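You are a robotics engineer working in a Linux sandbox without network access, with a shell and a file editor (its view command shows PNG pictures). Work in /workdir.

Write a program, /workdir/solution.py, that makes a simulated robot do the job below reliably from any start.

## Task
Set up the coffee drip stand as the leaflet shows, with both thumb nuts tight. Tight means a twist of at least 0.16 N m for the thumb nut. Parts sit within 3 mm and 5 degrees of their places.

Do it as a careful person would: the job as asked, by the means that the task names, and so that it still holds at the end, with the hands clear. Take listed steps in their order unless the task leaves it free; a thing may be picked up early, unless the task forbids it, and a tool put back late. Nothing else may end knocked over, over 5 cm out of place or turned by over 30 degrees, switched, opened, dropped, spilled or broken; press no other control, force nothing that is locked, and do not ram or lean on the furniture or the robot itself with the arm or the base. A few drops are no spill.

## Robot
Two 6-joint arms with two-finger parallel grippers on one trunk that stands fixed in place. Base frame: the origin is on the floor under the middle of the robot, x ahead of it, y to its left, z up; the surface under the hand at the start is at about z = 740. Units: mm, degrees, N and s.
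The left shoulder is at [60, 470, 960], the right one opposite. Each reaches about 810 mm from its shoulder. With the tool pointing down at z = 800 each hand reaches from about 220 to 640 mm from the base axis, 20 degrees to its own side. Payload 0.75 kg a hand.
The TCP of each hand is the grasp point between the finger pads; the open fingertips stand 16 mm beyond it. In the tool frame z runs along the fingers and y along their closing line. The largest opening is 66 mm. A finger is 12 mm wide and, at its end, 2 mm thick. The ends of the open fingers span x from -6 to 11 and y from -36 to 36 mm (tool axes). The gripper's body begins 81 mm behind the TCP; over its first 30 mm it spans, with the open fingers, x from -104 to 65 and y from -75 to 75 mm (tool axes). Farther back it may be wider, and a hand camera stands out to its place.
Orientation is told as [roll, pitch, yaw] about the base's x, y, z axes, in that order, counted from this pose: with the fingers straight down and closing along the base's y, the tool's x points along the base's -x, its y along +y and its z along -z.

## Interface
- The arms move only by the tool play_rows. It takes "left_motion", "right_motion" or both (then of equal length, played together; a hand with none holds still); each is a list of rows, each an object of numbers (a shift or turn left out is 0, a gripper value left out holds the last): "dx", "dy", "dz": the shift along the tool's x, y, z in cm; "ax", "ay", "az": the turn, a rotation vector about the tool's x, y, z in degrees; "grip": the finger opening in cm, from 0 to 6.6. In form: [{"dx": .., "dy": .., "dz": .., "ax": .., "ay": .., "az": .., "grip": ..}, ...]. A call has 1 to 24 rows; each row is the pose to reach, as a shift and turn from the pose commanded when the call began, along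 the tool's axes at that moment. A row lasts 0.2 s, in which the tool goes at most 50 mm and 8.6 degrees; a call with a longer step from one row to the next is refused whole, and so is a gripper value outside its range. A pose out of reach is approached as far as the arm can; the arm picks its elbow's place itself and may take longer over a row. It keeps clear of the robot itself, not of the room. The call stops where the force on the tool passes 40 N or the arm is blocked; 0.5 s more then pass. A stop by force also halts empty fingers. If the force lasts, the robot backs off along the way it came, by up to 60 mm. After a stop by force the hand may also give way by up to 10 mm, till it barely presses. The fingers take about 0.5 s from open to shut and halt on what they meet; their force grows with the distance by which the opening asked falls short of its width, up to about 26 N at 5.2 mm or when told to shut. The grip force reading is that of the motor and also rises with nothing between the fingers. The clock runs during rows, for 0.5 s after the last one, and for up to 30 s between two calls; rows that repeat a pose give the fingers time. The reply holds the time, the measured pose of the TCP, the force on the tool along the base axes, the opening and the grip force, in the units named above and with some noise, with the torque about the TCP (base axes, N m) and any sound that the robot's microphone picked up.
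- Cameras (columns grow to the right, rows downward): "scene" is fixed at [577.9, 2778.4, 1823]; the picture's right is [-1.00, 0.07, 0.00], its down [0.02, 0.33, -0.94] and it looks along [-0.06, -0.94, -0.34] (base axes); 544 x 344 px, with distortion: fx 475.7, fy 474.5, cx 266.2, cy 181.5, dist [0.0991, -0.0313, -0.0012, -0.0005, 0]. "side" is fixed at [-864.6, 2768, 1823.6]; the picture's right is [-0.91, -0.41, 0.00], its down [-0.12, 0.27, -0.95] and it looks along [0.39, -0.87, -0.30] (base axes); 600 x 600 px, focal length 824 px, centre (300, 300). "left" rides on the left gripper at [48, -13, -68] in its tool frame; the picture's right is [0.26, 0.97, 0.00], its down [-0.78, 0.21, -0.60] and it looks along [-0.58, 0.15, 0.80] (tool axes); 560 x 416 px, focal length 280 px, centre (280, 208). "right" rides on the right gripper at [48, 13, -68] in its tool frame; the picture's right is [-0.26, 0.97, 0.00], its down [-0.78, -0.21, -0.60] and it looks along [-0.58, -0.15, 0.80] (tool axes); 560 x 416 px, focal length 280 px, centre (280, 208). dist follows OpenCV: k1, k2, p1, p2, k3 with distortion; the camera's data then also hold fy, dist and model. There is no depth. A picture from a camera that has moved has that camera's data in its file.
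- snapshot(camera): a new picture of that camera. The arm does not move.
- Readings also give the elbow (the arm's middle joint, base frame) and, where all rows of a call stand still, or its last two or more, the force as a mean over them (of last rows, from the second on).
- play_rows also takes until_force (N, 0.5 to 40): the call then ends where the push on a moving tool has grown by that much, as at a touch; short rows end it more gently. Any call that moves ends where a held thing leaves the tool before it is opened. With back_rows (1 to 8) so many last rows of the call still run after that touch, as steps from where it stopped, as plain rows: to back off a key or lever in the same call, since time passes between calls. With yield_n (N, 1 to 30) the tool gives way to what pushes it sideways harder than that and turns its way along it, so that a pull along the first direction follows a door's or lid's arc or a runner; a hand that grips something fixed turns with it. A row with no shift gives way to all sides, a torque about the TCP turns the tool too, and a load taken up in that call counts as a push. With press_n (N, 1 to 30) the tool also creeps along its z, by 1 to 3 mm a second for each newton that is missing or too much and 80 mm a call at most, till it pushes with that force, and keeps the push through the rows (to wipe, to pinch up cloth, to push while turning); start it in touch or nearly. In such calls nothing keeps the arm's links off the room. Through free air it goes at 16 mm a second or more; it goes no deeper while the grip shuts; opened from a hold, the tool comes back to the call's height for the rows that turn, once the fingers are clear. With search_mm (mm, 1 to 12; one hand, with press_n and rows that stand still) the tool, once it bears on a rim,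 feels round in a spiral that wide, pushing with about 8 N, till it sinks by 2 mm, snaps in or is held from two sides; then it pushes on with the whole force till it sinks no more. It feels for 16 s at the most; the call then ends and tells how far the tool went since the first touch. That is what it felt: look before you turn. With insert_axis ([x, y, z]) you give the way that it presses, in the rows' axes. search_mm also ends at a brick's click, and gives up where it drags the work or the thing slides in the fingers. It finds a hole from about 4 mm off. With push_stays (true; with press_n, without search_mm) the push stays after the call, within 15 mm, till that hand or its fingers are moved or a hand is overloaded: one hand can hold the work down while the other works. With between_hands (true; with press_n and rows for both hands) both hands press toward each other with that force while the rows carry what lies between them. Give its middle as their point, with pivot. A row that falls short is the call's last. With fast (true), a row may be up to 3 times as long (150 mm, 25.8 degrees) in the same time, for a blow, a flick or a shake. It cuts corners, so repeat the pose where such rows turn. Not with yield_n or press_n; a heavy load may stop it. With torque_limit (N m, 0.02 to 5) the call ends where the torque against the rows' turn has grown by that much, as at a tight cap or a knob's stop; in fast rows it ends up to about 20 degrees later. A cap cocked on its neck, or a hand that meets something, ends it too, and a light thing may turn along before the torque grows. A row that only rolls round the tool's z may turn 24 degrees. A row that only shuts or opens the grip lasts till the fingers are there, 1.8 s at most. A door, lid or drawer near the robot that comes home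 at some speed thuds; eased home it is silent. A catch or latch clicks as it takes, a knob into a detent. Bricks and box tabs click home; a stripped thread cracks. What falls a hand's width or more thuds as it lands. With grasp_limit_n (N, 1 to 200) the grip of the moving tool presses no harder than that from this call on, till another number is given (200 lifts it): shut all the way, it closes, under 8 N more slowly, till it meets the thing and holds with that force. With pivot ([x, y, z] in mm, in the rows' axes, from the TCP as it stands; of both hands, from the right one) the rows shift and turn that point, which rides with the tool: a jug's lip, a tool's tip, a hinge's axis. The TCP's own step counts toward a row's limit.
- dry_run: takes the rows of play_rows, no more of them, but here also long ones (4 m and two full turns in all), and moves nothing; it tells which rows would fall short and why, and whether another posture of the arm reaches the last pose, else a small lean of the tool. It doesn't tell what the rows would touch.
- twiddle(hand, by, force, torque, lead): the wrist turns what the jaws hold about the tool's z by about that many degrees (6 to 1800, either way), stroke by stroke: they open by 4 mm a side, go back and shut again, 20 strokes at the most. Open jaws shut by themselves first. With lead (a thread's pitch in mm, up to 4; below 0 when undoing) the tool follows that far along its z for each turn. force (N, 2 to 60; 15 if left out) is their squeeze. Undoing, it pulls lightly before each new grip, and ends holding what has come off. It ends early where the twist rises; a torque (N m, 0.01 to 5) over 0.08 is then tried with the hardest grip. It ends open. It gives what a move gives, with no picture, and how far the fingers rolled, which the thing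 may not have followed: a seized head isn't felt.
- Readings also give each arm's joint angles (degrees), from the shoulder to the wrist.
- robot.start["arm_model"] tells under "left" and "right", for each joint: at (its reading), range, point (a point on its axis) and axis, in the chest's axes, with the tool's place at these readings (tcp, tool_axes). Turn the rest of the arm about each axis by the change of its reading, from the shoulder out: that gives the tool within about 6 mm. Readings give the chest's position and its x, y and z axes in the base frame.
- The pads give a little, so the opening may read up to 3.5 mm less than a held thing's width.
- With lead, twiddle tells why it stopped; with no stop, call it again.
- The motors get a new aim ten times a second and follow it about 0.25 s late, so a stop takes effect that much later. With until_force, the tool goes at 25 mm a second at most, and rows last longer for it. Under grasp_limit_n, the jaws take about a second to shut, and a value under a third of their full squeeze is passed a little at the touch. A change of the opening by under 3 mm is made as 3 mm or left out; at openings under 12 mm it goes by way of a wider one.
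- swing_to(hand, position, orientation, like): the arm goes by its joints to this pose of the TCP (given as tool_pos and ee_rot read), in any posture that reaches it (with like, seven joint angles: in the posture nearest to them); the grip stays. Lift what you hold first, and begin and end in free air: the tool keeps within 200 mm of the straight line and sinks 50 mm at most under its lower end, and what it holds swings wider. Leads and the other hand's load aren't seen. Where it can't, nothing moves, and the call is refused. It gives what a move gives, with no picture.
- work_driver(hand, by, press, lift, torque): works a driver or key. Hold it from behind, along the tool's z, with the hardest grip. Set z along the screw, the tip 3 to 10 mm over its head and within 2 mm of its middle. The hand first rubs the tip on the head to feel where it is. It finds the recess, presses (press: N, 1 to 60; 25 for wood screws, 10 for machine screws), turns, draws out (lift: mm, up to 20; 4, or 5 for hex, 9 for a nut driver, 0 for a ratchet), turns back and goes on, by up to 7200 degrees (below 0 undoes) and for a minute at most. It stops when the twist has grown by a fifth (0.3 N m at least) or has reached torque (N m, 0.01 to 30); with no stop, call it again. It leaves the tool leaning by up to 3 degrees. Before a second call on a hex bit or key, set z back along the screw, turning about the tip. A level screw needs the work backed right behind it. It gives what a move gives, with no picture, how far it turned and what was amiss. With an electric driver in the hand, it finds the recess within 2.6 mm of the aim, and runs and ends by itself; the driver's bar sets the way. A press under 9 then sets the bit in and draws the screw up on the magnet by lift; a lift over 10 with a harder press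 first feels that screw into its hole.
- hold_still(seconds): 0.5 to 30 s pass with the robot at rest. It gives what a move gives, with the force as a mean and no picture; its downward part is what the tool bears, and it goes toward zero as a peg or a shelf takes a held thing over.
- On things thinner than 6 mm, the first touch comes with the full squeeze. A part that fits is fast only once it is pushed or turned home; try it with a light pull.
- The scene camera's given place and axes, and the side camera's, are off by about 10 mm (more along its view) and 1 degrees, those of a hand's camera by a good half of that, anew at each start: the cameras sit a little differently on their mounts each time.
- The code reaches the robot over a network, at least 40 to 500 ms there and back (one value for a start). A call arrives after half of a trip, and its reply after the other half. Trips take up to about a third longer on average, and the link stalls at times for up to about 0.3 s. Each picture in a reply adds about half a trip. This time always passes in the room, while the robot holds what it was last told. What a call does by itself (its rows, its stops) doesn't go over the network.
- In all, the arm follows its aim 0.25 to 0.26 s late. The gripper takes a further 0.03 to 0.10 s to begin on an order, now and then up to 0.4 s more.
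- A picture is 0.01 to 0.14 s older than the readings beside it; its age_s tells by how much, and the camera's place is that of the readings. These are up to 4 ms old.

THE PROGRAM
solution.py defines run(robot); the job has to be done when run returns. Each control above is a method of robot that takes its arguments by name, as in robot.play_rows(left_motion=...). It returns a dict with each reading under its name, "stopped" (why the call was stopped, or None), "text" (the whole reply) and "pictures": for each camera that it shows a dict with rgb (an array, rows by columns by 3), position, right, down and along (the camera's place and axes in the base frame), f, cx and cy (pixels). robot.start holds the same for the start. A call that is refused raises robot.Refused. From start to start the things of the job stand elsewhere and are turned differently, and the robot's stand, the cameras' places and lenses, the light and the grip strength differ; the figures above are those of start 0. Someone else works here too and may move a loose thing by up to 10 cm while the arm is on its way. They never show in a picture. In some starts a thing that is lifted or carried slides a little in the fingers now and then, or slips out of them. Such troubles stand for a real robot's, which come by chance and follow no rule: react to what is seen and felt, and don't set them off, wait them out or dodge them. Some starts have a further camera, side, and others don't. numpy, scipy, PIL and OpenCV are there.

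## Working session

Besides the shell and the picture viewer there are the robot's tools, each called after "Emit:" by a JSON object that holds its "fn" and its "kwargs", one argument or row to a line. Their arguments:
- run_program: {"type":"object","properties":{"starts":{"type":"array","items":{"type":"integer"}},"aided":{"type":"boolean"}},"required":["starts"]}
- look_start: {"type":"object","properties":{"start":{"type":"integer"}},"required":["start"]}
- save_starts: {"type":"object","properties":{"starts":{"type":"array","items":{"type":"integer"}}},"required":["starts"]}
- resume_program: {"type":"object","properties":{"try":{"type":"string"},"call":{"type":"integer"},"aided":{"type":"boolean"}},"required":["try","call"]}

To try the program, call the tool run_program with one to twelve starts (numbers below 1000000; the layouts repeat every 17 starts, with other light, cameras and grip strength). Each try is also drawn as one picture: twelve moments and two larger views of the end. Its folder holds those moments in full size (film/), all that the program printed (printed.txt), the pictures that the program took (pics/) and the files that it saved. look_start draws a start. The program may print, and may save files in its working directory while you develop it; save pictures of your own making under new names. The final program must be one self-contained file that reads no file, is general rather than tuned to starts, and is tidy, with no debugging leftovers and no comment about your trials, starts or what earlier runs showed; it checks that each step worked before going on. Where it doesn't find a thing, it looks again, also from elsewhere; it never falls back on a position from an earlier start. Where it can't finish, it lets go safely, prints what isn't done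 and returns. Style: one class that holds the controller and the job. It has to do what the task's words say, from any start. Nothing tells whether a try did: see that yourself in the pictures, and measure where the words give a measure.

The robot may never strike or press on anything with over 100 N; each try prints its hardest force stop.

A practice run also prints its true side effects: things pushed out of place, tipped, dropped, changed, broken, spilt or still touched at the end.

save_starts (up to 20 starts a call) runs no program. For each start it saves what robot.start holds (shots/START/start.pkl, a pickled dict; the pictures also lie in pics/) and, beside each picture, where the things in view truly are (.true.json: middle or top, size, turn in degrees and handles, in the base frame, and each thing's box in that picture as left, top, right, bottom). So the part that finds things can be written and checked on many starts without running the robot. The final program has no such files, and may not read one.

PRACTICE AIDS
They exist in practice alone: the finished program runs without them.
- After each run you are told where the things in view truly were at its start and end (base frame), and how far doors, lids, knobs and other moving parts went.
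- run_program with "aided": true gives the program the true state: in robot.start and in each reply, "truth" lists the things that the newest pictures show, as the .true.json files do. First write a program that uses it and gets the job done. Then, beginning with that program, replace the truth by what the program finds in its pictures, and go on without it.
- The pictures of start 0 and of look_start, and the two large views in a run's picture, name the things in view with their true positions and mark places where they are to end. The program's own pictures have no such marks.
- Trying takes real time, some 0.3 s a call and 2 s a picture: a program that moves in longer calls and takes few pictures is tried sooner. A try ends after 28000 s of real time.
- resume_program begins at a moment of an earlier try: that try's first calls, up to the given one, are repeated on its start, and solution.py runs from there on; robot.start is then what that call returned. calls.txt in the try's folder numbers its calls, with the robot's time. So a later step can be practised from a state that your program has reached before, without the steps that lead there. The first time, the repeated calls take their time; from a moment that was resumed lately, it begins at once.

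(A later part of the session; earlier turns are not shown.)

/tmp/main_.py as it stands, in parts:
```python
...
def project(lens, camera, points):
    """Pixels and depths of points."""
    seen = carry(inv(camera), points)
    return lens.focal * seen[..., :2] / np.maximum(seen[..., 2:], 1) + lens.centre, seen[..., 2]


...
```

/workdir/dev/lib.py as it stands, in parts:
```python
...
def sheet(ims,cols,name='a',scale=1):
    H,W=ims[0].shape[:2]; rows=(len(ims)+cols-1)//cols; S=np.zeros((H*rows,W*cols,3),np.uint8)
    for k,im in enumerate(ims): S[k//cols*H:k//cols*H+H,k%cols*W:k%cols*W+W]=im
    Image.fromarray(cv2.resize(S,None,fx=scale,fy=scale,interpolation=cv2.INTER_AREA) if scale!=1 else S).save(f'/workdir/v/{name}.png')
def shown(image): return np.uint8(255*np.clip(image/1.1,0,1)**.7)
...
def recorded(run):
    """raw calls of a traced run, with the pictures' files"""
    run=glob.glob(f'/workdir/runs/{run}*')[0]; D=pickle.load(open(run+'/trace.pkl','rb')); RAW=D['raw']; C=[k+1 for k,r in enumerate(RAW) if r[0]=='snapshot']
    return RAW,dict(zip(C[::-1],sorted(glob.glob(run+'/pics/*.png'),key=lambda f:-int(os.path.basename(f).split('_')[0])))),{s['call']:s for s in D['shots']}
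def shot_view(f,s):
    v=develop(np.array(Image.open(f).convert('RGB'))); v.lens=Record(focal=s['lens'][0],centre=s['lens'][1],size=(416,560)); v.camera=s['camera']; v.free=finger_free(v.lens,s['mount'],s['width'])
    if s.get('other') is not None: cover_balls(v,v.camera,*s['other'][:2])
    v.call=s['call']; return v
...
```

```bash
cd /workdir && cat dev/show.py dev/lib.py dev/ed.py; cat src/d_finding.py
```

```text
"""usage: show.py run call [call...] [-k zoom] [-c x0,y0,x1,y1] [-raw]"""
exec(open('/workdir/dev/lib.py').read())
a=sys.argv[1:]; raw='-raw' in a; a=[x for x in a if x!='-raw']
def opt(n,d):
    if n in a: i=a.index(n); v=a[i+1]; del a[i:i+2]; return v
    return d
k=int(opt('-k',1)); box=[int(x) for x in opt('-c','0,0,560,416').split(',')]; cols=int(opt('-n',3))
run=glob.glob(f'/workdir/runs/{a[0]}*')[0]; S={s['call']:s for s in pickle.load(open(run+'/trace.pkl','rb'))['shots']}; ims=[]
RAW=pickle.load(open(run+'/trace.pkl','rb'))['raw']; C=[k+1 for k,r in enumerate(RAW) if r[0]=='snapshot']
PIC=dict(zip(C[::-1],sorted(glob.glob(run+'/pics/*.png'),key=lambda f:-int(os.path.basename(f).split('_')[0]))))
for c in map(int,a[1:]):
    f=PIC[c]; v=develop(np.array(Image.open(f).convert('RGB')))
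    if c in S and not raw:
        s=S[c]; v.lens=Record(focal=s['lens'][0],centre=s["lens"][1],size=(416,560)); v.camera=s['camera']; v.free=finger_free(v.lens,s['mount'],s["width"])
        if s.get('other') is not None: cover_balls(v,v.camera,*s['other'][:2])
        B=[(SHAPES[t[0]],t[1]) for t in s['things']]; im=overlay(Record(things=B,bodies=lambda:B),v,k=k)
    else: im=cv2.resize(shown(v.image),None,fx=k,fy=k,interpolation=cv2.INTER_CUBIC)
    im=np.ascontiguousarray(im[box[1]*k:box[3]*k,box[0]*k:box[2]*k]); cv2.putText(im,str(c),(4,14),0,.5,(255,0,0),2); ims.append(im)
sheet(ims,min(cols,len(ims)))
import pickle,time,glob,sys,json,os
for f in sorted(glob.glob('/workdir/src/[a-y]_*.py')): SRC=globals().get('SRC','')+open(f).read()
open('/tmp/main_.py','w').write(SRC); exec(compile(SRC,'/tmp/main_.py','exec'))
from PIL import Image
np.set_printoptions(precision=2,suppress=True,linewidth=200)
def sheet(ims,cols,name='a',scale=1):
    H,W=ims[0].shape[:2]; rows=(len(ims)+cols-1)//cols; S=np.zeros((H*rows,W*cols,3),np.uint8)
    for k,im in enumerate(ims): S[k//cols*H:k//cols*H+H,k%cols*W:k%cols*W+W]=im
    Image.fromarray(cv2.resize(S,None,fx=scale,fy=scale,interpolation=cv2.INTER_AREA) if scale!=1 else S).save(f'/workdir/v/{name}.png')
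def shown(image): return np.uint8(255*np.clip(image/1.1,0,1)**.7)
KIND={'drip pan':'pan','drip grid':'grid','stand bridge':'bridge','coffee brush':'brush','coffee beaker':'beaker','filter cup':'cup','press disc':'disc','filter lid':'lid','stand post':'post','thumb nut':'nut'}
BASES={**{s:(510,-35) for s in range(17)},0:(460,15),3:(460,15),1:(560,15),12:(560,15),16:(560,15),2:(560,-35),4:(510,-85),6:(610,-35),11:(510,-135)}
def layout(s):
    T={}
    for f in glob.glob(f'/workdir/shots/{s%17}/pics/000_*.true.json'):
        L=json.load(open(f)); L=L.get('things',L) if isinstance(L,dict) else L
        for t in L:
            if t['name'] in KIND: T[(KIND[t['name']],tuple(t['centre']))]=t
    return [dict(t,kind=k) for (k,c),t in sorted(T.items())]
def nominal(side): return pose([47.4,-12.3*side,-67.8],Rotation.from_euler('ZXZ',[-90-14.83*side,36.64,180],True).as_matrix())
LENS=Record(focal=279.8,centre=np.array([279.5,207.5]))
def load(run,NV=2):
    L=pickle.load(open(f'/workdir/runs/{run}/log.pkl','rb'))
    class R: start=L[0][2]; Refused=KeyError
    j=DripStand(R); views=[]
    for n,kw,rep in L[1:]:
        if n=='snapshot':
            R.snapshot=lambda camera:rep; R.hold_still=lambda seconds:j.reply; v=j.snap(j.arms[kw['camera']=='right']); v.truth=rep.get('truth'); views.append(v)
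        elif 'left_tool_pos' in rep: j.note(rep)
    for a in j.arms:
        V=[v for v in views if v.arm is a][:NV]
        a.mount,q=fit_mount(V,a.mount); a.mq=q
    return j,views
def overlay(j,v,fits=None,k=1,camera=None):
    im=cv2.resize(shown(v.image),None,fx=k,fy=k,interpolation=cv2.INTER_CUBIC); B=j.bodies(); C=v.camera if camera is None else camera
    for i,t in enumerate(j.things):
        e=visible_edges(v,C,B,i)
        if len(e.points)<6: continue
        u=project(v.lens,C,carry(B[i][1],e.points))[0]; off,w,_=measure_edges(v,C,B[i][1],e,1.5)
        for a,o,ww in zip(u,off,w): cv2.circle(im,tuple(int(x) for x in((a+.5)*k-.5)*8),4*k//2+2,(0,255,0) if ww>0 and abs(o)<1 else (255,0,255),-1,cv2.LINE_AA,3)
    return im
def true_pose(t):
    h=SHAPES[t['kind']].high[2]/2; return pose([*t['centre'][:2],t['centre'][2]-h],turn(Z,(t['yaw']+90)*DEG))
def crop(j,v,point,half=45,k=4,raw=False):
    u=project(v.lens,v.camera,np.array([point],float))[0][0].round().astype(int)
    im=cv2.resize(shown(v.image),None,fx=k,fy=k,interpolation=cv2.INTER_CUBIC) if raw else overlay(j,v,k=k)
    im=np.pad(im,((half*k,)*2,(half*k,)*2,(0,0))); u=np.clip(u,0,[559,415])*k
    return im[u[1]:u[1]+2*half*k,u[0]:u[0]+2*half*k]
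def truth_map(s,run=None):
    j,V=load(run or f'008_start{s}')
    j.add_thing('base',pose([*BASES[s%17],748]),spread([1,1,.1],[.02,.02,.1]))
    for t in layout(s):
        if not t['tilt']:
            T=true_pose(t); T[2,3]=756 if t['kind']=='bridge' else 748
            j.add_thing(t['kind'],T,spread([.3,.3,.05],[.05,.05,.3]))
            if t['kind'] in('post','brush'): j.add_thing(dict(post='holder',brush='stand')[t['kind']],T,spread([.3,.3,.05],[.05,.05,.3]))
    for v in V+V: j.absorb(v)
    return j,V
def restored(run,name):
    run=glob.glob(f'/workdir/runs/{run}*')[0]; d=pickle.load(open(f'{run}/before_{name}.pkl','rb'))
    L=pickle.load(open(f'/workdir/runs/008_start17/log.pkl','rb'))
    class R: start=L[0][2]; Refused=KeyError
    s=DripStand(R); s.things=[Record(**t,shape=SHAPES[t['kind']]) for t in d['things']]; s.cov=d['cov']; s.base=s.things[0]; s.board=d['board']
    for a,b in zip(s.arms,d['arms']): vars(a).update(b)
    return s
def why(j,arm,t,T,w,room,own=None):
    """what limits a tool pose"""
    qs=[j.joints_for(arm,at) for at in (T,shifted(T,rise_of(t.kind)*UP),backed(T,50))]
    bad=[f'q{k}={q[k]/DEG:.0f}@{n}' for n,q in enumerate(qs) for k in range(6) if not JOINT_LOW[k]<q[k]<JOINT_HIGH[k]]
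    hit=(9,)
    for way in(0,12,25,50):
        c,r,wa=arm_balls(arm.side,backed(T,way)[None],opened(np.array(w),room)[None])
        for nm,b in [('fix',(FIXTURES,j.board))]+[(x.kind,(x.shape,x.pose)) for x in j.things if x is not t]+([('own',(t.shape,own))] if own is not None else []):
            g=(gaps([b],c,r+wa+5)-r)[0]; k=(g/wa).argmin(); hit=min(hit,((g/wa)[k],nm,k,g[k]))
    return f'{hit[1]}#{hit[2]}:{hit[3]:.1f} q={np.int32(qs[0]/DEG)} '+' '.join(bad)
def recorded(run):
    """raw calls of a traced run, with the pictures' files"""
    run=glob.glob(f'/workdir/runs/{run}*')[0]; D=pickle.load(open(run+'/trace.pkl','rb')); RAW=D['raw']; C=[k+1 for k,r in enumerate(RAW) if r[0]=='snapshot']
    return RAW,dict(zip(C[::-1],sorted(glob.glob(run+'/pics/*.png'),key=lambda f:-int(os.path.basename(f).split('_')[0])))),{s['call']:s for s in D['shots']}
def shot_view(f,s):
    v=develop(np.array(Image.open(f).convert('RGB'))); v.lens=Record(focal=s['lens'][0],centre=s['lens'][1],size=(416,560)); v.camera=s['camera']; v.free=finger_free(v.lens,s['mount'],s['width'])
    if s.get('other') is not None: cover_balls(v,v.camera,*s['other'][:2])
    v.call=s['call']; return v
def survey_of(run):
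    """replays the survey of a traced run up to the finding"""
    RAW,PIC,S=recorded(run); d=pickle.load(open(glob.glob(f'/workdir/runs/{run}*')[0]+'/before_pan.pkl','rb'))
    L=pickle.load(open(f'/workdir/runs/008_start17/log.pkl','rb'))
    class R: start=L[0][2]; Refused=KeyError
    j=DripStand(R); views=[]; truth={}
    for a,b in zip(j.arms,d['arms']): a.mount=b['mount']
    j.base=j.add_thing('base',pose([*d['board'][:2,3],BOARD_Z]),spread([12,12,.3],[.02,.02,1.5]))
    for c,(n,kw,rep) in enumerate(RAW[:48],1):
        if n=='snapshot' and c in S and len(S[c]['things'])==1:
            arm=j.arms[kw['camera']=='right']; arm.lens=Record(focal=S[c]['lens'][0],centre=S[c]['lens'][1],size=(416,560))
            R.snapshot=lambda camera:dict(pictures={camera:dict(rgb=np.array(Image.open(PIC[c]).convert('RGB')))}); R.hold_still=lambda seconds:j.reply
            v=j.snap(arm); v.call=c; views.append(v); j.absorb(v)
            for t in rep.get('truth') or []: truth[t['name'],tuple(t['centre'])]=dict(t,kind=KIND.get(t['name']))
        elif 'left_tool_pos' in rep: j.note(rep)
    j.board=j.base.pose
    return j,views,[t for t in truth.values() if t['kind']]
import glob
def sub(old,new,count=1):
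    hits=[f for f in glob.glob('/workdir/src/*.py') if old in open(f).read()]
    assert len(hits)==1,(len(hits),old[:80])
    s=open(hits[0]).read(); assert count==0 or s.count(old)==count,(s.count(old),old[:80]); open(hits[0],'w').write(s.replace(old,new))
def redef(name,new):
    """replace a function or method by name"""
    import re
    for f in glob.glob('/workdir/src/*.py'):
        s=open(f).read(); m=re.search(r'^( *)def '+name+r'\(',s,re.M)
        if m:
            ind=len(m.group(1)); e=re.compile(r'\n\n*(?= {0,%d}\S)'%ind).search(s,m.end()); end=e.start() if e else len(s.rstrip('\n'))
            open(f,'w').write(s[:m.start()]+new.strip('\n')+s[end:] if new else s[:m.start()]+s[end:].lstrip('\n')); return
    raise KeyError(name)
# ---------------------------------------------------------------- finding parts by colour

BOARD_Z = 748.
BOARD, COUNTER_EDGE = np.array([[-190, -430], [130, 430]]), -215
CELL = 2.
# The tilts at which parts come to rest.
RESTS = dict(beaker=(85.7, 180), cup=(90, 180), disc=(115.8, 180), lid=(139.9, 180), nut=(42.4, 90, 180), brush=(90,), post=(90,))


def make_guise(colour, heights, extent, key=None):
    """How a part may show: its tell-tale colour, the heights and half the extent of that, and how far up the part's axis it lies."""
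    return Record(colour=colour, heights=heights, extent=extent, key=key or np.mean(heights))


# Each kind as it shows standing, and fallen over.
GUISES = dict(
    base=[make_guise('warm', [18], (59, 149))], bridge=[make_guise('warm', [18], (29, 148), 10)],
    pan=[make_guise('dark', [9], (45, 98))], grid=[make_guise('steel', [14], (41, 94))], nut=[make_guise('brass', [12], 13, 9)],
    beaker=[make_guise('teal', [65], 26), make_guise('teal', [40], 28, 45)],
    cup=[make_guise('steel', [35, 55], 26), make_guise('steel', [40], 26, 35)],
    disc=[make_guise('red', [33], 8), make_guise('red', [9], 8, 30)],
    lid=[make_guise('dark', [9], 28), make_guise('dark', [20], 25, 5)],
    post=[make_guise('dark', [40, 80, 120], 8), make_guise('dark', [10], (8, 65), 65)],
    brush=[make_guise('brown', [45, 70], 9), make_guise('brown', [11], (9, 24), 54)])


def colour_cue(tones, name, pattern=0):
    """How much each pixel looks like a named colour, from 0 to 1."""
    light, redness, yellowness = np.moveaxis(tones, -1, 0)
    warmth = redness + yellowness / 2
    return dict(warm=ramp(warmth, .15, .23) * ramp(light, .15, .3), brass=ramp(yellowness, .28, .52) * ramp(redness, .55, .45),
                teal=ramp(redness, -.02, -.22), red=ramp(redness, .4, .55), brown=ramp(warmth, .32, .5) * ramp(light, .55, .45),
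                dark=ramp(light, .58, .44) * ramp(np.abs(redness), .27, .18),
                steel=np.maximum(ramp(light, .75, .55), pattern) * ramp(warmth, .25, .19))[name]


def lattice(columns, rows):
    return np.indices((columns, rows)).T.reshape(-1, 2)


def mosaic(views, cues, weights, region, height):
    """The mean of the cues over all views, laid onto a level plane."""
    size = tuple(np.int32((region[1] - region[0]) / CELL))
    total = 0
    for view, cue, weight in zip(views, cues, weights):
        K = np.c_[np.eye(3, 2) * view.lens.focal, [*view.lens.centre, 1]]
        H = K @ inv(view.camera)[:3] @ [[CELL, 0, region[0][X]], [0, CELL, region[0][Y]], [0, 0, height], [0, 0, 1]]
        total = total + cv2.warpPerspective(np.float32(np.dstack([cue * weight, weight])), H, size, flags=cv2.WARP_INVERSE_MAP | cv2.INTER_LINEAR)
    return total[..., 0] / (total[..., 1] + .05)


def unexplained(view, bodies, colour):
    """How much each pixel counts in the search for a colour: not where known bodies have it, and little if seen aslant."""
    size = np.array(view.free.shape[::-1])
    rays = rays_of(view.lens, view.camera, 4 * lattice(*size // 4) + 1.5)
    tones = COLOURS[trace(bodies, view.camera[:3, 3], rays)[1]].reshape(-1, size[X] // 4, 3)
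    known = cv2.dilate(np.uint8(colour_cue(tones, colour) > .1), np.ones((3, 3), np.uint8))
    return view.free * cv2.resize((1 - known) * ramp(-rays[:, Z], .4, 1).reshape(known.shape) ** 2, tuple(size))


def colour_seeds(guise, views, weights, base, region, level, count):
    """The likeliest places for a part in some guise, leaving out the leaflet: score, point and turn. The region is told from base."""
    heights, extent = guise.heights, guise.extent
    cues = [colour_cue(view.soft, guise.colour, view.pattern) for view in views]
    plan = np.mean([mosaic(views, cues, weights, base + region, level + height) for height in heights], 0)
    reach = int((norm(np.ravel(extent)) + 12) / CELL)
    cells = CELL * (np.indices((2 * reach + 1,) * 2).T - reach)
    yaws, scores = np.arange(-90, 90, 5 if np.ndim(extent) else 180) * DEG, []
    for yaw in yaws:
        beyond = (np.abs(cells @ turn(Z, yaw)[:2, :2]) - extent).max(2) if np.ndim(extent) else norm(cells) - extent
        inside, around = beyond < 0, (beyond > 3) & (beyond < 12)
        scores.append(cv2.filter2D(plan, -1, inside / inside.sum() - .8 * around / around.sum(), borderType=cv2.BORDER_CONSTANT))
    best, seeds = np.max(scores, 0), []
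    x, y = (region[0] + CELL * np.indices(best.shape[::-1]).T).transpose(2, 0, 1)
    best[(x > 158) & (np.abs(y) < x + 130) | (x < COUNTER_EDGE)] = -1
    for _ in range(count):
        row, column = np.unravel_index(best.argmax(), best.shape)
        point = np.r_[base + [x[row, column], y[row, column]], level + np.mean(heights)]
        seeds.append((best[row, column], point, yaws[np.argmax([score[row, column] for score in scores])]))
        cv2.circle(best, (int(column), int(row)), int((np.min(extent) + 10) / CELL), -1, -1)
    return seeds


def guesses(shape, key, tilt, point, yaw, floor):
    """Poses of a part that rests on a floor, tilted to any side, with the height key of its axis over a point."""
    towards = turn(Z, np.arange(0, 360, 30 if tilt % 180 else 360) * DEG)
    R = turn(Z, yaw) @ towards @ turn(X, tilt * DEG) @ (np.swapaxes(towards, 1, 2) if tilt < 30 else np.eye(3))
    T = pose(point - key * R[..., Z], R)
    return shifted(T, np.outer(floor - carry(T, shape.points)[..., Z].min(1), UP))


def tumbled(shape, T):
    """A part turned about its middle into many attitudes."""
    R = [turn(Z, heading * DEG) @ turn(X, tilt * DEG) for tilt in (30, 60, 90, 120) for heading in range(tilt, tilt + 360, 60)]
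    return pose(carry(T, shape.middle), np.array(R)) @ pose(-shape.middle)


def colour_patch(view, bodies, middle, radius):
    """Rays of a view round a place, with the odds on each for every stuff against what the known bodies would show."""
    centre, depth = project(view.lens, view.camera, middle)
    pixels = centre + view.lens.focal * radius / max(depth, radius) * (lattice(49, 49) / 24 - 1)
    free, tones = uncovered(view, pixels), sample(view.tones, pixels[None])[0]
    rays = rays_of(view.lens, view.camera, pixels[free])
    far, stuff, _ = trace(bodies, view.camera[:3, 3], rays)
    likely = -3.5 * np.log(1 + (((tones[free, None] - COLOURS) / SHADINGS) ** 2).sum(-1) / 4) - np.log(SHADINGS.prod(1))
    likely[:, STEEL] += 4 * sample(view.pattern, pixels[None])[0, free]
    return Record(eye=view.camera[:3, 3], rays=rays, far=far, odds=np.tanh((likely - likely[np.arange(len(rays)), stuff, None]) / 3))


def backing(patches, shape, T):
    """How far the colours bear out a pose: the sum of the odds over all rays that would meet the part, and their mean."""
    odds = []
    for patch in patches:
        far, stuff, _ = trace([(shape, T)], patch.eye, patch.rays)
        odds.extend(patch.odds[far < patch.far, stuff[far < patch.far]])
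    return sum(odds), sum(odds) / (len(odds) + 5)


def swaying(shape, T, size):
    """Turns six even draws into a twist that moves a part's outline by about so many mm."""
    return lever(-T[:3, :3] @ shape.middle) @ axes_of(T) * np.r_[np.full(3, size), np.minimum(size * shape.sway, 25 * DEG)]


def climb(patches, shape, T):
    """Moves a pose, free in all directions, to where the colours bear it out best."""
    for size, draws in zip((14, 11, 8, 6, 4, 3), DRAWS[:288].reshape(6, -1, 6)):
        twists = draws @ swaying(shape, T, size / 1.2).T
        T = nudge(T, twists[np.argsort([backing(patches, shape, moved)[0] for moved in nudge(T, twists)])[-7:]].mean(0))
    return T


def beyond_board(point):
    """How far a point, told from the stand's base, lies outside the board's edges."""
    return (np.abs(point[..., :2] - BOARD.mean(0)) - (BOARD[1] - BOARD.mean(0))).max(-1)
```

```bash
cd /workdir && python3 - <<'E'
import sys
exec(open('dev/lib.py').read())
RAW,PIC,S=recorded('024_start121')
ims=[]
for c in (386,390,395,398,401,404,407,426,432,438,444,447):
    s=S[c]; v=shot_view(PIC[c],s)
    u=project(v.lens,v.camera,np.array([[360,163,749.]]))[0][0].round().astype(int)
    k=3; half=55
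    im=cv2.resize(shown(v.image),None,fx=k,fy=k,interpolation=cv2.INTER_CUBIC)
    im=np.pad(im,((half*k,)*2,(half*k,)*2,(0,0))); u=np.clip(u,0,[559,415])*k
    im=np.ascontiguousarray(im[u[1]:u[1]+2*half*k,u[0]:u[0]+2*half*k]); cv2.putText(im,str(c),(4,14),0,.5,(255,0,0),2); ims.append(im)
sheet(ims,4)
E
cat src/b_shapes.py | sed -n 60,163p
```

```text
CUP_Y, POST_Y = 52.1, 130.2
BRIDGE_HOLES = [(0, 0, 6)] + [(0, s * y, r) for s in (-1, 1) for y, r in ((CUP_Y, 20.6), (POST_Y, 3.7))]
SHAPES = dict(
    base=make_shape(block(59.2, 149.2, 0, 18, WOOD) + walls(49.5, 102.7, 3.45, 18, 23, SLATE)
                    + walls(12.9, 12.9, 4.3, 18, 41.2, SLATE, (0, -POST_Y)) + walls(12.9, 12.9, 4.3, 18, 41.2, SLATE, (0, POST_Y))),
    pan=make_shape(block(42.3, 95.5, 0, 4) + walls(44.9, 98.1, 2.6, 0, 17.6, SLATE)),
    grid=make_shape(block(40.7, 93.8, 12.8, 14.2, STEEL) + block(15.3, 2.4, 14.2, 35.6, GREY)
                    + [b for k in range(1, 8) for x in (-19, 19) for y in (-12 * k, 12 * k)
                       for b in block(14.6, 1.8, 14.2, 14.25, SLOT, (x, y))]
                    + [b for x in (-35.2, 35.2) for y in (-87.5, 87.5) for b in block(1.5, 1.5, 0, 12.8, STEEL, (x, y))],
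                    [(0, y, [(28.8, 14.2), (28.8, 17, SHINY), (26.2, 17, SHINY), (26.2, 14.2, SHINY)]) for y in (-CUP_Y, CUP_Y)]),
    beaker=turned((0, 0), (23.1, 0, TEAL), (28.8, 75, TEAL), (26, 75, TEAL), (20, 4, DEEP), (0, 4, DEEP)),
    post=make_shape(block(7.6, 7.6, 0, 130), [(0, 0, [(2.9, 130), (2.9, 153.7, STEEL), (0, 153.7, STEEL)])]),
    holder=make_shape(walls(13.4, 13.4, 4.6, 0, 19.6, GREY)),
    bridge=make_shape(block(29, 148.2, .2, 11.8, WOOD), holes=BRIDGE_HOLES,
                      lathes=[(x, y, [(r, .2), (r, 11.8, SHADE if r > 10 else SLOT)]) for x, y, r in BRIDGE_HOLES]),
    nut=turned((3.35, 0), (7.3, 0, BRASS), (7.3, 5.8, BRASS), (13.65, 5.8, BRASS), (13.65, 14.9, BRASS), (3.35, 14.9, BRASS), (3.35, 0, SLOT)),
    cup=turned((0, 0), (18.8, 0, SHINY), (18.8, 15.9, SHINY), (28, 15.9, SHINY), (28, 57.9, SHINY), (26, 57.9, STEEL),
               (26, 18.5, BORE), (0, 18.5, STEEL)),
    disc=turned((0, 0), (24, 0, STEEL), (24, 2.2, STEEL), (3, 2.2, STEEL), (3, 22.7, STEEL), (6.9, 22.7, RED),
                (6.9, 37.5, RED), (0, 37.5, RED)),
    lid=turned((0, 0), (24, 0, BLACK), (24, 6, BLACK), (29.1, 6, BLACK), (29.1, 7.4, BLACK), (22.2, 11.3, BLACK),
               (9, 11.3, BLACK), (9, 24, WOOD), (7.4, 25.7, WOOD), (0, 25.7, WOOD)),
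    brush=turned((0, 0), (5, 0, BRASS), (5, 30.8, BRASS), (8.9, 30.8, BROWN), (8.9, 74.5, BROWN), (6.1, 77.9, BROWN), (0, 77.9, BROWN)),
    stand=turned((11.9, 0), (11.9, 21, GREY), (6.2, 21, GREY), (6.2, 0, GREY)))
# What some parts stand in at the start, and the shapes of both together.
HOLDERS = dict(post='holder', brush='stand')
IN_HOLDER = {kind: make_shape([*SHAPES[kind].blocks, *SHAPES[holder].blocks], [*SHAPES[kind].lathes, *SHAPES[holder].lathes])
             for kind, holder in HOLDERS.items()}


def outline(shape, eye):
    """Points and tangents of all edges, with the silhouettes of the turned parts as seen from eye."""
    points, tangents = [shape.points], [shape.tangents]
    for x, y, r0, z0, r1, z1, _ in shape.cones:
        count = int(abs(z1 - z0) / 2)
        if count:
            radius = r0 + (r1 - r0) * (eye[Z] - z0) / (z1 - z0)
            half = np.arccos(np.clip(radius / (np.hypot(eye[X] - x, eye[Y] - y) + 1e-9), -1, 1))
            for out in turn(Z, np.arctan2(eye[Y] - y, eye[X] - x) + np.array([-half, half]))[..., X]:
                a, b = [x, y, z0] + r0 * out, [x, y, z1] + r1 * out
                points.append(np.linspace(a, b, 2 * count + 1)[1::2])
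                tangents.append(np.tile(unit(b - a), (count, 1)))
    return np.concatenate(points), np.concatenate(tangents)


def cast(shape, eye, rays):
    """How far each ray goes before it meets the shape, and the stuff that it meets."""
    ranges, stuffs, tops = [], [], shape.blocks[:, 6].astype(int)
    dx, dy, dz = rays.T[:, :, None]
    with np.errstate(all='ignore'):
        near, far = -np.inf, np.inf
        for k, d in enumerate((dx, dy, dz)):
            a, b = (shape.blocks[:, 2 * k] - eye[k]) / d, (shape.blocks[:, 2 * k + 1] - eye[k]) / d
            near, far = np.maximum(near, np.minimum(a, b)), np.minimum(far, np.maximum(a, b))
        hit = (near < far) & (near > 0)
        for x, y, r in shape.holes:
            hit &= np.hypot(eye[X] + near * dx - x, eye[Y] + near * dy - y) > r
        ranges.append(np.where(hit, near, np.inf))
        stuffs.append(np.where(near == b, tops, FLANKS[tops]))
        x, y, r0, z0, r1, z1, stuff = shape.cones.T
        flat, x, y = z0 == z1, eye[X] - x, eye[Y] - y
        slope = (r1 - r0) / np.where(flat, 1, z1 - z0)
        r = r0 + slope * (eye[Z] - z0)
        a, b = dx * dx + dy * dy - (slope * dz) ** 2, x * dx + y * dy - r * slope * dz
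        root = np.sqrt(b * b - a * (x * x + y * y - r * r))
        for sign in (-1, 1):
            t = np.where(flat, (z0 - eye[Z]) / dz, (sign * root - b) / a)
            z, out = eye[Z] + t * dz, np.hypot(x + t * dx, y + t * dy)
            hit = np.where(flat, (out - r0) * (out - r1) <= 0, (z - z0) * (z - z1) <= 0) & (t > 0)
            ranges.append(np.where(hit, t, np.inf))
            stuffs.append(np.broadcast_to(stuff.astype(int), hit.shape))
    ranges = np.concatenate(ranges, 1)
    return ranges.min(1), np.concatenate(stuffs, 1)[np.arange(len(rays)), ranges.argmin(1)]


def trace(bodies, eye, rays):
    """Range, stuff and number of the body that each ray meets first. bodies are pairs of shape and pose."""
    far, stuff, who = np.full(len(rays), np.inf), np.full(len(rays), GROUND), np.full(len(rays), -1)
    for k, (shape, T) in enumerate(bodies):
        middle = carry(T, shape.middle) - eye
        i = np.flatnonzero(middle @ middle - (rays @ middle) ** 2 < shape.radius ** 2)
        if len(i):
            t, met = cast(shape, carry(inv(T), eye), rays[i] @ T[:3, :3])
            first = t < far[i]
            far[i[first]], stuff[i[first]], who[i[first]] = t[first], met[first], k
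    return far, stuff, who


def distance(shape, points):
    """Distance of points in the shape's own frame from it; below zero inside its boxes."""
    gap = np.full(len(points), np.inf)
    for box in shape.blocks[shape.blocks[:, 6] != SLOT]:
        out = np.maximum(box[0:6:2] - points, points - box[1:6:2])
        gap = np.minimum(gap, norm(np.maximum(out, 0)) + np.minimum(out.max(1), 0))
    for x, y, r in shape.holes:
        gap = np.maximum(gap, r - np.hypot(points[:, X] - x, points[:, Y] - y))
    for x, y, r0, z0, r1, z1, _ in shape.cones:
        r, z = np.hypot(points[:, X] - x, points[:, Y] - y) - r0, points[:, Z] - z0
        along = np.clip((r * (r1 - r0) + z * (z1 - z0)) / ((r1 - r0) ** 2 + (z1 - z0) ** 2), 0, 1)
        gap = np.minimum(gap, np.hypot(r - along * (r1 - r0), z - along * (z1 - z0)))
    return gap
```

View /workdir/v/a.png

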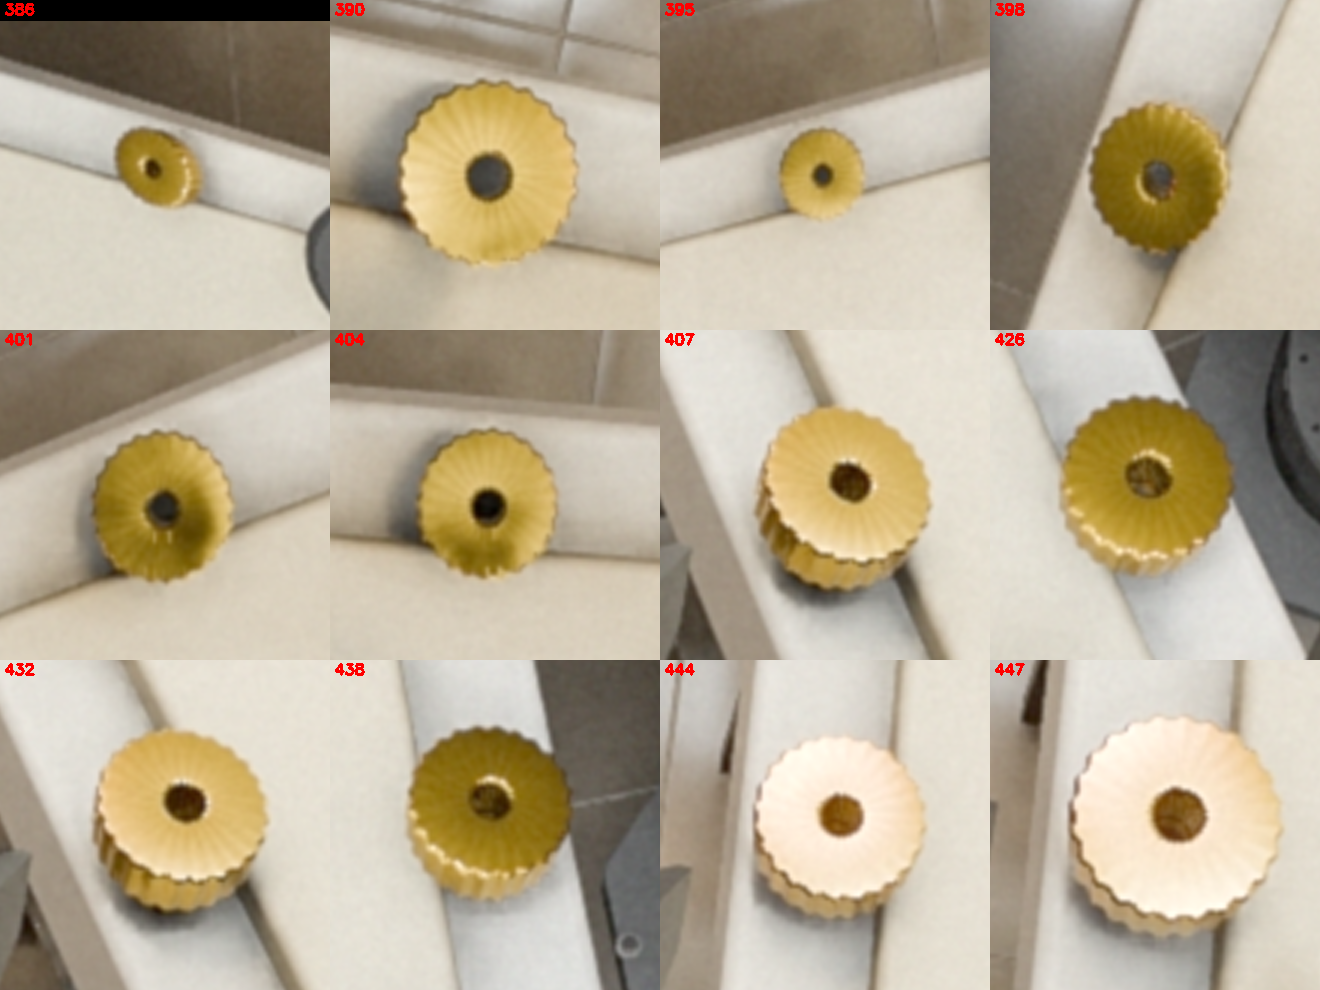

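```bash
cd /workdir && cat src/c_pictures.py; sed -n 1,59p src/b_shapes.py
```

```text
# ---------------------------------------------------------------- pictures

DRAWS = np.r_[np.zeros((1, 6)), 1.2 * np.random.default_rng(0).standard_normal((2500, 6))]


def develop(rgb):
    """A picture balanced on its bright ground: sharp, as brightness and two hues both sharp and soft, and its fine pattern."""
    image = cv2.GaussianBlur(np.float32(rgb), (0, 0), .6)
    pixels = image[::4, ::4].reshape(-1, 3)
    bright = pixels[pixels.sum(1) >= np.percentile(pixels.sum(1), 75)]
    image *= np.float32([.96, .93, .86] / np.maximum(np.median(bright, 0), 1))
    tones = np.dstack([image.mean(2), -np.diff(np.log(image + .05))])
    soft = cv2.GaussianBlur(tones, (0, 0), 1.3)
    pattern = np.float32(ramp(cv2.blur(np.abs(tones - soft)[..., 0], (7, 7)), .015, .035))
    return Record(image=image, tones=tones, soft=soft, pattern=pattern, free=np.ones_like(pattern))


def halved(view):
    """The view at half the size, for things so near that their shapes' small faults would show."""
    small = {name: cv2.resize(getattr(view, name), None, fx=.5, fy=.5, interpolation=cv2.INTER_AREA) for name in ('image', 'tones', 'free')}
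    lens = Record(focal=view.lens.focal / 2, centre=view.lens.centre / 2 - .25)
    return Record(lens=lens, soft=cv2.GaussianBlur(small['tones'], (0, 0), 1.3), **small)


def project(lens, camera, points):
    """Pixels and depths of points."""
    seen = carry(inv(camera), points)
    return lens.focal * seen[..., :2] / np.maximum(seen[..., 2:], 1) + lens.centre, seen[..., 2]


def rays_of(lens, camera, pixels):
    return unit(np.c_[(pixels - lens.centre) / lens.focal, np.ones(len(pixels))]) @ camera[:3, :3].T


def sample(image, pixels, border=cv2.BORDER_REPLICATE):
    pixels = np.float32(pixels)
    return cv2.remap(image, pixels[..., 0], pixels[..., 1], cv2.INTER_LINEAR, borderMode=border)


def uncovered(view, pixels):
    return sample(view.free, pixels.reshape(-1, *pixels.shape[-2:]), cv2.BORDER_CONSTANT).reshape(pixels.shape[:-1]) > .99


def showing(view, camera, T, edges):
    return uncovered(view, project(view.lens, camera, carry(T, edges.points))[0])


def contrast(stuffs):
    """Which change of tone tells two stuffs apart, and how clearly."""
    expected = COLOURS[stuffs[:, 1]] - COLOURS[stuffs[:, 0]]
    telling = expected / (SHADINGS[stuffs] ** 2).sum(1)
    return telling, (telling * expected).sum(1)


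def agreement(steps, stuffs):
    """How far steps in tone go the way that is expected between two stuffs; 1 for the full step."""
    telling, clearness = contrast(stuffs)
    return ((steps * telling).sum(-1) + 8 * np.abs(steps[..., 0]) / (1 + clearness ** 2)) / (1 + clearness)


def edge_offsets(view, pixels, normals, stuffs, reach):
    """Seeks along each normal for the step between two stuffs. Gives its offset and its strength."""
    steps = np.arange(-np.ceil(reach) - 2, np.ceil(reach) + 2.1, .5)
    line = pixels + normals * steps[:, None, None]
    image, tones = sample(view.image, line), sample(view.tones, line)
    slope = norm(image[3:] - image[:-3]) / 1.5
    gate = ramp(agreement(tones[5:] - tones[:-5], stuffs), .04, .25)
    steps, before, peak, after = steps[1:-4, None] + .75, slope[:-2], slope[1:-1], slope[2:]
    merit = ((peak >= before) & (peak > after)) * gate * np.minimum(peak, .25) * np.exp(-.85 * (steps / reach) ** 2)
    best = merit.argmax(0), np.arange(len(pixels))
    before, peak, after = before[best], peak[best], after[best]
    offsets = steps[best[0], 0] + np.clip(.25 * (before - after) / np.minimum(before - 2 * peak + after, -1e-6), -.5, .5)
    return offsets, (merit[best] > 0) * gate[best] * ramp(peak, .015, .12)


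def visible_edges(view, camera, bodies, k):
    """The edge points of body k that show in a view, with their normals in the picture and the stuffs beside them."""
    shape, T = bodies[k]
    eye = camera[:3, 3]
    points, tangents = outline(shape, carry(inv(T), eye))
    spots = carry(T, points)
    pixels, depth = project(view.lens, camera, spots)
    keep = (depth > 15) & uncovered(view, pixels)
    if keep.sum() < 6:
        return Record(points=[])
    points, spots, pixels = points[keep], spots[keep], pixels[keep]
    along = project(view.lens, camera, spots + tangents[keep] @ T[:3, :3].T)[0] - pixels
    normals = unit(along)[:, ::-1] * [1, -1]
    rays = rays_of(view.lens, camera, np.concatenate([pixels + step * normals for step in (-1, 1, 0, -3, 3)]))
    far, stuffs, who = (a.reshape(5, -1) for a in trace(bodies, eye, rays))
    narrow_crease = (FLANKS[stuffs[0]] == FLANKS[stuffs[1]]) & (stuffs[:2] != stuffs[3:]).any(0)
    keep = (stuffs[0] != stuffs[1]) & ~narrow_crease & (who[:2] == k).any(0) & (far[2] > norm(spots - eye) - 1.5)
    stuffs = stuffs[:2, keep].T
    return Record(points=points[keep], normals=normals[keep], stuffs=stuffs, outward=((who[0] == k) * 1. - (who[1] == k))[keep],
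                  weights=np.minimum(1, .8 * norm(along[keep])) * ramp(contrast(stuffs)[1], -.8, 3.5))


def edge_slopes(lens, camera, T, edges):
    """How the edges move in the picture with a twist of their body, and with a likely swelling of its outline."""
    spots = carry(T, edges.points)
    pixels, depth = project(lens, camera, spots)
    depth = np.maximum(depth, 15)
    pull = np.c_[edges.normals * lens.focal, ((lens.centre - pixels) * edges.normals).sum(1)] / depth[:, None] @ camera[:3, :3].T
    return np.c_[pull, np.cross(spots - T[:3, 3], pull), edges.outward * np.hypot(.2, .25 * lens.focal / depth)]


def measure_edges(view, camera, T, edges, reach):
    """Offsets of the edges in the picture, their weights and their slopes."""
    pixels = project(view.lens, camera, carry(T, edges.points))[0]
    offsets, weights = edge_offsets(view, pixels, edges.normals, edges.stuffs, reach)
    return offsets, weights * edges.weights * uncovered(view, pixels), edge_slopes(view.lens, camera, T, edges)


def weigh(slopes, weights, offsets):
    """Information and evidence on a twist whatever the swelling, and the swelling's slopes for a given twist."""
    H, g = slopes.T @ (slopes * weights[:, None]), slopes.T @ (weights * offsets)
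    share = np.r_[H[6, :6], g[6]] / (H[6, 6] + 1)
    return H[:6, :6] - np.outer(H[6, :6], share[:6]), g[:6] - H[6, :6] * share[6], share


def edge_support(view, camera, poses, edges):
    """How well the picture bears the edges out, for many poses of their body at once."""
    take = slice(None, None, 1 + len(edges.points) // 150)
    pixels = project(view.lens, camera, carry(poses, edges.points[take]))[0]
    step = sample(view.soft, pixels + 1.5 * edges.normals[take]) - sample(view.soft, pixels - 1.5 * edges.normals[take])
    rarity = 1 / (.1 + ((edges.normals[take] @ edges.normals[take].T) ** 2).mean(1))
    support = np.clip(agreement(step, edges.stuffs[take]), -.3, .5) * uncovered(view, pixels)
    return support @ (edges.weights[take] * rarity) * take.step


def robust(errors, scale):
    return 1 / (1 + (errors / scale) ** 2) ** 2


def root_of(cov):
    values, vectors = np.linalg.eigh(cov)
    return vectors * np.sqrt(np.maximum(values, 0))


def align(looks, bodies, k, cov):
    """Fits body k to its edges. looks are pairs of view and camera pose; cov tells how far off the body may be."""
    seen = [(view, camera, visible_edges(view, camera, bodies, k)) for view, camera in looks]
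    seen = [look for look in seen if len(look[2].points) > 5]
    return fit_edges(seen, bodies[k][1], cov) if seen else Record(pose=bodies[k][1], count=0, quality=0)


def fit_edges(seen, start, cov):
    """A random search that narrows down, then robust least squares. The quality is the share of edges found."""
    twist, root = np.zeros(6), root_of(cov)

    def measure(reach):
        return [np.concatenate(part) for part in
                zip(*(measure_edges(view, camera, nudge(start, twist), edges, reach) for view, camera, edges in seen))]

    doubt, guesses, scale = np.percentile(norm(measure(1)[2][:, :6] @ root), 80), np.zeros((1, 6)), 1.
    while doubt * scale > 1.5:
        draws = DRAWS[:max(30, int(min(300 * doubt, len(DRAWS)) / len(guesses)))]
        guesses = (guesses[:, None] + scale * draws).reshape(-1, 6)
        support = sum(edge_support(view, camera, nudge(start, guesses @ root.T), edges) for view, camera, edges in seen)
        guesses = guesses[np.argsort(.008 * support.max() * (guesses ** 2).sum(1) - support)[:20]]
        twist, scale = root @ guesses[0], .45 * scale
    swelling = 0
    for reach in (3.5, 2.5, 1.5, 1.5):
        offsets, weights, slopes = measure(reach)
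        offsets += slopes[:, :6] @ twist
        for scale in (reach, reach / 2, max(reach / 4, .5)):
            information, evidence, share = weigh(slopes, weights * robust(offsets - slopes @ np.r_[twist, swelling], scale), offsets)
            twist = np.linalg.solve(np.eye(6) + cov @ information, cov @ evidence)
            swelling = share[6] - share[:6] @ twist
    expected = np.concatenate([edges.weights * showing(view, camera, nudge(start, twist), edges) for view, camera, edges in seen])
    found = np.minimum(3 * weights, expected) * robust(offsets - slopes @ np.r_[twist, swelling], 1.3)
    facing = (np.concatenate([edges.normals for *_, edges in seen]) @ turn(Z, np.arange(6) * 30 * DEG)[:, :2, X].T) ** 4
    overall = found.sum() / (expected.sum() + 3)
    return Record(pose=nudge(start, twist), information=information, evidence=evidence, count=expected.sum(),
                  quality=(overall + ((found @ facing + overall) / (expected @ facing + 1)).min()) / 2)


# ---------------------------------------------------------------- the gripper

OPEN, TIP = 66., 16.


def finger_section(back):
    """Extent of a finger at some distance behind its tip: x from and to, y from and to beyond half the opening."""
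    flare = np.maximum(back - 42, 0)
    return -2.2 - .364 * back, 7.6 + .201 * back, .101 * back, 2.1 + .439 * back + 1.4 * np.minimum(flare, 12)


def finger_edges(width):
    """Straight edges of both fingers as the hand camera sees them, as points and tangents."""
    back = np.linspace(2, 40, 26)
    (_, x1, _, y1), (x0, _, y0, _) = finger_section(back), finger_section(1.5 * back)
    lines = [np.c_[x1, y1, TIP - back][::-1], np.c_[np.linspace(6, -.7, 8), np.zeros(8), np.full(8, TIP)],
             np.c_[x0, y0, TIP - 1.5 * back]]
    points = np.concatenate(lines) + [0, width / 2, 0]
    tangents = np.concatenate([np.tile(unit(line[-1] - line[0]), (len(line), 1)) for line in lines])
    return np.r_[points, points * [1, -1, 1]], np.r_[tangents, tangents * [-1, 1, -1]]


def fit_mount(views, mount):
    """Corrects the camera's place on the hand by the outlines of the fingers. Gives it with the fit's quality."""
    seen = []
    for view in views:
        points, tangents = finger_edges(view.width)
        along = project(view.lens, mount, points + tangents)[0] - project(view.lens, mount, points)[0]
        seen.append((view, mount, Record(points=points, normals=unit(along)[:, ::-1] * [1, -1], weights=np.ones(len(points)),
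                                         outward=0, stuffs=np.tile([GROUND, BLACK], (len(points), 1)))))
    fit = max((fit_edges(seen, pose(shift), np.diag(spread(6, .35) ** 2)) for shift in 6 * DRAWS[:5, :3]), key=lambda fit: fit.quality)
    return inv(fit.pose) @ mount, fit.quality


def finger_free(lens, mount, width):
    """Where the picture is not covered by the fingers."""
    free = np.zeros(lens.size, np.uint8)
    free[3:-3, 3:-3] = 1
    outer, inner = np.array([0, 40, 50, 56, 66]), np.array([90, 0])
    (_, x1, _, y1), (x0, _, y0, _) = finger_section(outer), finger_section(inner)
    rim = np.r_[np.c_[x1, y1 + [0, 0, 2, 6, 30], TIP - outer], [[-10, 80, -70]], np.c_[x0, y0, TIP - inner], [[7.6, 0, TIP]]]
    for s in (-1, 1):
        corners = np.int32(project(lens, mount, (rim + [0, width / 2, 0]) * [1, s, 1])[0].round())
        cv2.fillPoly(free, [corners], 0)
    return np.float32(cv2.erode(free, np.ones((7, 7), np.uint8)))


def cover_balls(view, camera, centres, radii):
    """Takes what some balls hide out of a view."""
    for pixel, depth, radius in zip(*project(view.lens, camera, centres), radii):
        if depth > radius + 10 and norm(pixel) < 2000:
            cv2.circle(view.free, tuple(map(int, pixel)), int(view.lens.focal * (1.1 * radius + 1.5) / depth + 2), 0, -1)


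# ---------------------------------------------------------------- shapes

GROUND, WOOD, BLACK, STEEL, TEAL, DEEP, BRASS, RED, GREY, BROWN, SHADE, SLOT, SHINY, BORE, SLATE, SOOT = range(16)
# Each stuff's brightness, red over green and green over blue, and then how much these vary.
COLOURS, SHADINGS = np.hsplit(np.array([
    [.84, .05, .12, .14, .02, .04], [.67, .18, .28, .13, .05, .07], [.26, .06, .12, .10, .05, .07],
    [.56, .04, .07, .27, .04, .05], [.44, -.10, .18, .12, .08, .05], [.17, -.70, .03, .08, .30, .05],
    [.60, .24, .70, .22, .07, .30], [.43, .75, .40, .12, .20, .25], [.53, .05, .13, .12, .03, .05],
    [.31, .38, .52, .07, .07, .12], [.35, .25, .45, .10, .05, .12], [.18, .10, .20, .09, .20, .30],
    [.72, .06, .14, .20, .03, .05], [.36, .08, .10, .11, .04, .05], [.37, .05, .09, .10, .05, .07],
    [.18, .12, .21, .09, .07, .14]]), 2)
# The upright faces of a box are darker than its top.
FLANKS = np.array([{WOOD: SHADE, SLATE: SOOT}.get(stuff, stuff) for stuff in range(len(COLOURS))])


def block(x, y, low, high, stuff=SLATE, at=(0, 0)):
    return [(at[0] - x, at[0] + x, at[1] - y, at[1] + y, low, high, stuff)]


def walls(x, y, thick, low, high, stuff, at=(0, 0)):
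    half = thick / 2
    return [b for s in (-1, 1) for b in block(half, y, low, high, stuff, (at[0] + s * (x - half), at[1]))
            + block(x - thick, half, low, high, stuff, (at[0], at[1] + s * (y - half)))]


def make_shape(blocks=(), lathes=(), holes=()):
    """A body made of boxes and of profiles (radius, height, stuff) turned about upright axes."""
    blocks = np.array(blocks, float).reshape(-1, 7)
    cones = np.array([(x, y, *a[:2], *b) for x, y, line in lathes for a, b in zip(line, line[1:])], float).reshape(-1, 7)
    points, tangents = [], []
    for box in blocks:
        for k in range(3):
            i, j = (k + 1) % 3, (k + 2) % 3
            count = int((box[2 * k + 1] - box[2 * k]) / 3)
            for u in box[2 * i:2 * i + 2]:
                for v in box[2 * j:2 * j + 2]:
                    edge = np.empty((count, 3))
                    edge[:, k] = np.linspace(*box[2 * k:2 * k + 2], 2 * count + 1)[1::2]
                    edge[:, i], edge[:, j] = u, v
                    points.append(edge)
                    tangents.append(np.tile(np.eye(3)[k], (count, 1)))
    for x, y, line in lathes:
        for r, z, *_ in line:
            if r > 0:
                ring = turn(Z, np.linspace(0, 2 * np.pi, int(max(16, 2.5 * r)), endpoint=False))
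                points.append([x, y, z] + r * ring[..., X])
                tangents.append(ring[..., Y])
    points = np.concatenate(points)
    low, high = points.min(0), points.max(0)
    middle = (low + high) / 2
    sway = np.array([1, 1, len(blocks) > 0]) / norm(np.cross(np.eye(3)[:, None], points - middle)).max(1)
    return Record(blocks=blocks, lathes=lathes, cones=cones, holes=holes, points=points, tangents=np.concatenate(tangents),
                  low=low, high=high, middle=middle, radius=norm(points - middle).max() + 1, sway=sway)


def turned(*line):
    return make_shape(lathes=[(0, 0, line)])
```

```bash
cd /workdir && grep -h -A3 'TAKE nut' runs/02[1-4]_*/log.txt | grep -o '?nut:[0-9.]*' | cut -d: -f2 | sort -n | tr '\n' ' '; echo; grep -B2 'nut is not where' runs/02[1-4]_*/log.txt | cut -c1-150
```

```text
0.18 0.21 0.21 0.26 0.27 0.27 0.30 0.33 0.33 0.34 0.36 0.36 0.37 0.37 0.39 0.39 0.40 0.40 0.40 0.42 0.42 0.42 0.44 0.44 0.44 0.44 0.45 0.46 0.46 0.46 0.47 0.47 0.47 0.47 0.47 0.47 0.48 0.48 0.48 0.49 0.49 0.49 0.50 0.51 0.52 0.52 0.52 0.53 0.54 0.54 0.54 0.55 0.55 0.55 0.56 0.56 0.57 0.58 0.61 0.61 0.61 0.61 0.61 0.61 0.61 0.61 0.62 0.63 0.63 0.63 0.63 0.63 0.63 0.63 0.63 0.64 0.64 0.64 0.64 0.64 0.64 0.65 0.65 0.65 0.65 0.65 0.65 0.66 0.66 0.66 0.66 0.66 0.67 0.67 0.67 0.68 0.68 0.68 0.68 0.68 0.69 0.69 0.69 0.69 0.69 0.70 0.70 0.70 0.70 0.71 0.71 0.71 0.71 0.71 0.71 0.72 0.72 0.72 0.72 0.72 0.72 0.72 0.72 0.73 0.73 0.73 0.73 0.73 0.73 0.74 0.74 0.74 0.74 0.74 0.74 0.74 0.75 0.75 0.75 0.76 0.76 0.76 0.76 0.76 0.76 0.76 0.77 0.77 0.77 0.78 0.78 0.78 0.78 0.78 0.78 0.78 0.78 0.78 0.78 0.79 0.79 0.79 0.79 0.80 0.80 0.80 0.81 0.81 0.81 0.82 0.82 0.82 0.82 0.82 0.82 0.82 0.82 0.82 0.83 0.83 0.83 0.84 0.84 0.84 0.84 0.85 0.85 0.85 0.85 0.85 0.86 0.86 0.86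 0.86 0.86 0.87 0.87 0.87 0.87 0.87 0.87 0.88 0.88 0.88 0.88 0.88 0.88 0.89 0.89 
runs/021_start91/log.txt- 645  1158   look l ?nut:0.21 
runs/021_start91/log.txt- 645  1158   FORGET nut [397.3 149.9 750.8] misfits 1
runs/021_start91/log.txt: 645  1158 SETBACK RuntimeError('the nut is not where it was')
--
runs/023_start103/log.txt- 409   756   look l ?nut:0.36 
runs/023_start103/log.txt- 409   756   FORGET nut [362.1 256.9 738.8] misfits 0
runs/023_start103/log.txt: 409   756 SETBACK RuntimeError('the nut is not where it was')
--
runs/023_start106/log.txt- 532   916   look l ?nut:0.33 
runs/023_start106/log.txt- 532   916   FORGET nut [325.2 301.2 754. ] misfits 0
runs/023_start106/log.txt: 532   916 SETBACK RuntimeError('the nut is not where it was')
--
runs/023_start108/log.txt- 538   978   look l ?nut:0.18 
runs/023_start108/log.txt- 538   978   FORGET nut [397.2 149.3 752.4] misfits 2
runs/023_start108/log.txt: 538   978 SETBACK RuntimeError('the nut is not where it was')
--
runs/023_start108/log.txt- 579  1052   look l base:0.59 ?nut:0.27 
runs/023_start108/log.txt- 579  1052   FORGET nut [404.2 152.  744.2] misfits 0
runs/023_start108/log.txt: 579  1052 SETBACK RuntimeError('the nut is not where it was')
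--
runs/023_start108/log.txt- 688  1274   look l base:0.66 ?nut:0.21 
runs/023_start108/log.txt- 688  1274   FORGET nut [443.1 -25.4 748. ] misfits 1
runs/023_start108/log.txt: 688  1274 SETBACK RuntimeError('the nut is not where it was')
--
runs/023_start113/log.txt- 528   886   look r base:0.71 ?nut:0.26 
runs/023_start113/log.txt- 528   886   FORGET nut [419.3   3.  747.6] misfits 0
runs/023_start113/log.txt: 528   886 SETBACK RuntimeError('the nut is not where it was')
--
runs/024_start121/log.txt- 390   778   look l base:0.38 ?nut:0.34 
runs/024_start121/log.txt- 390   778   FORGET nut [363.4 161.  741.1] misfits 0
runs/024_start121/log.txt: 390   778 SETBACK RuntimeError('the nut is not where it was')
--
runs/024_start123/log.txt- 376   668   look l ?nut:0.37 
runs/024_start123/log.txt- 376   668   FORGET nut [324.7 301.  754.5] misfits 0
runs/024_start123/log.txt: 376   668 SETBACK RuntimeError('the nut is not where it was')
--
runs/024_start130/log.txt- 392   774   look r base:0.74 ?nut:0.36 
runs/024_start130/log.txt- 392   774   FORGET nut [418.4   0.8 747.6] misfits 0
runs/024_start130/log.txt: 392   774 SETBACK RuntimeError('the nut is not where it was')
```

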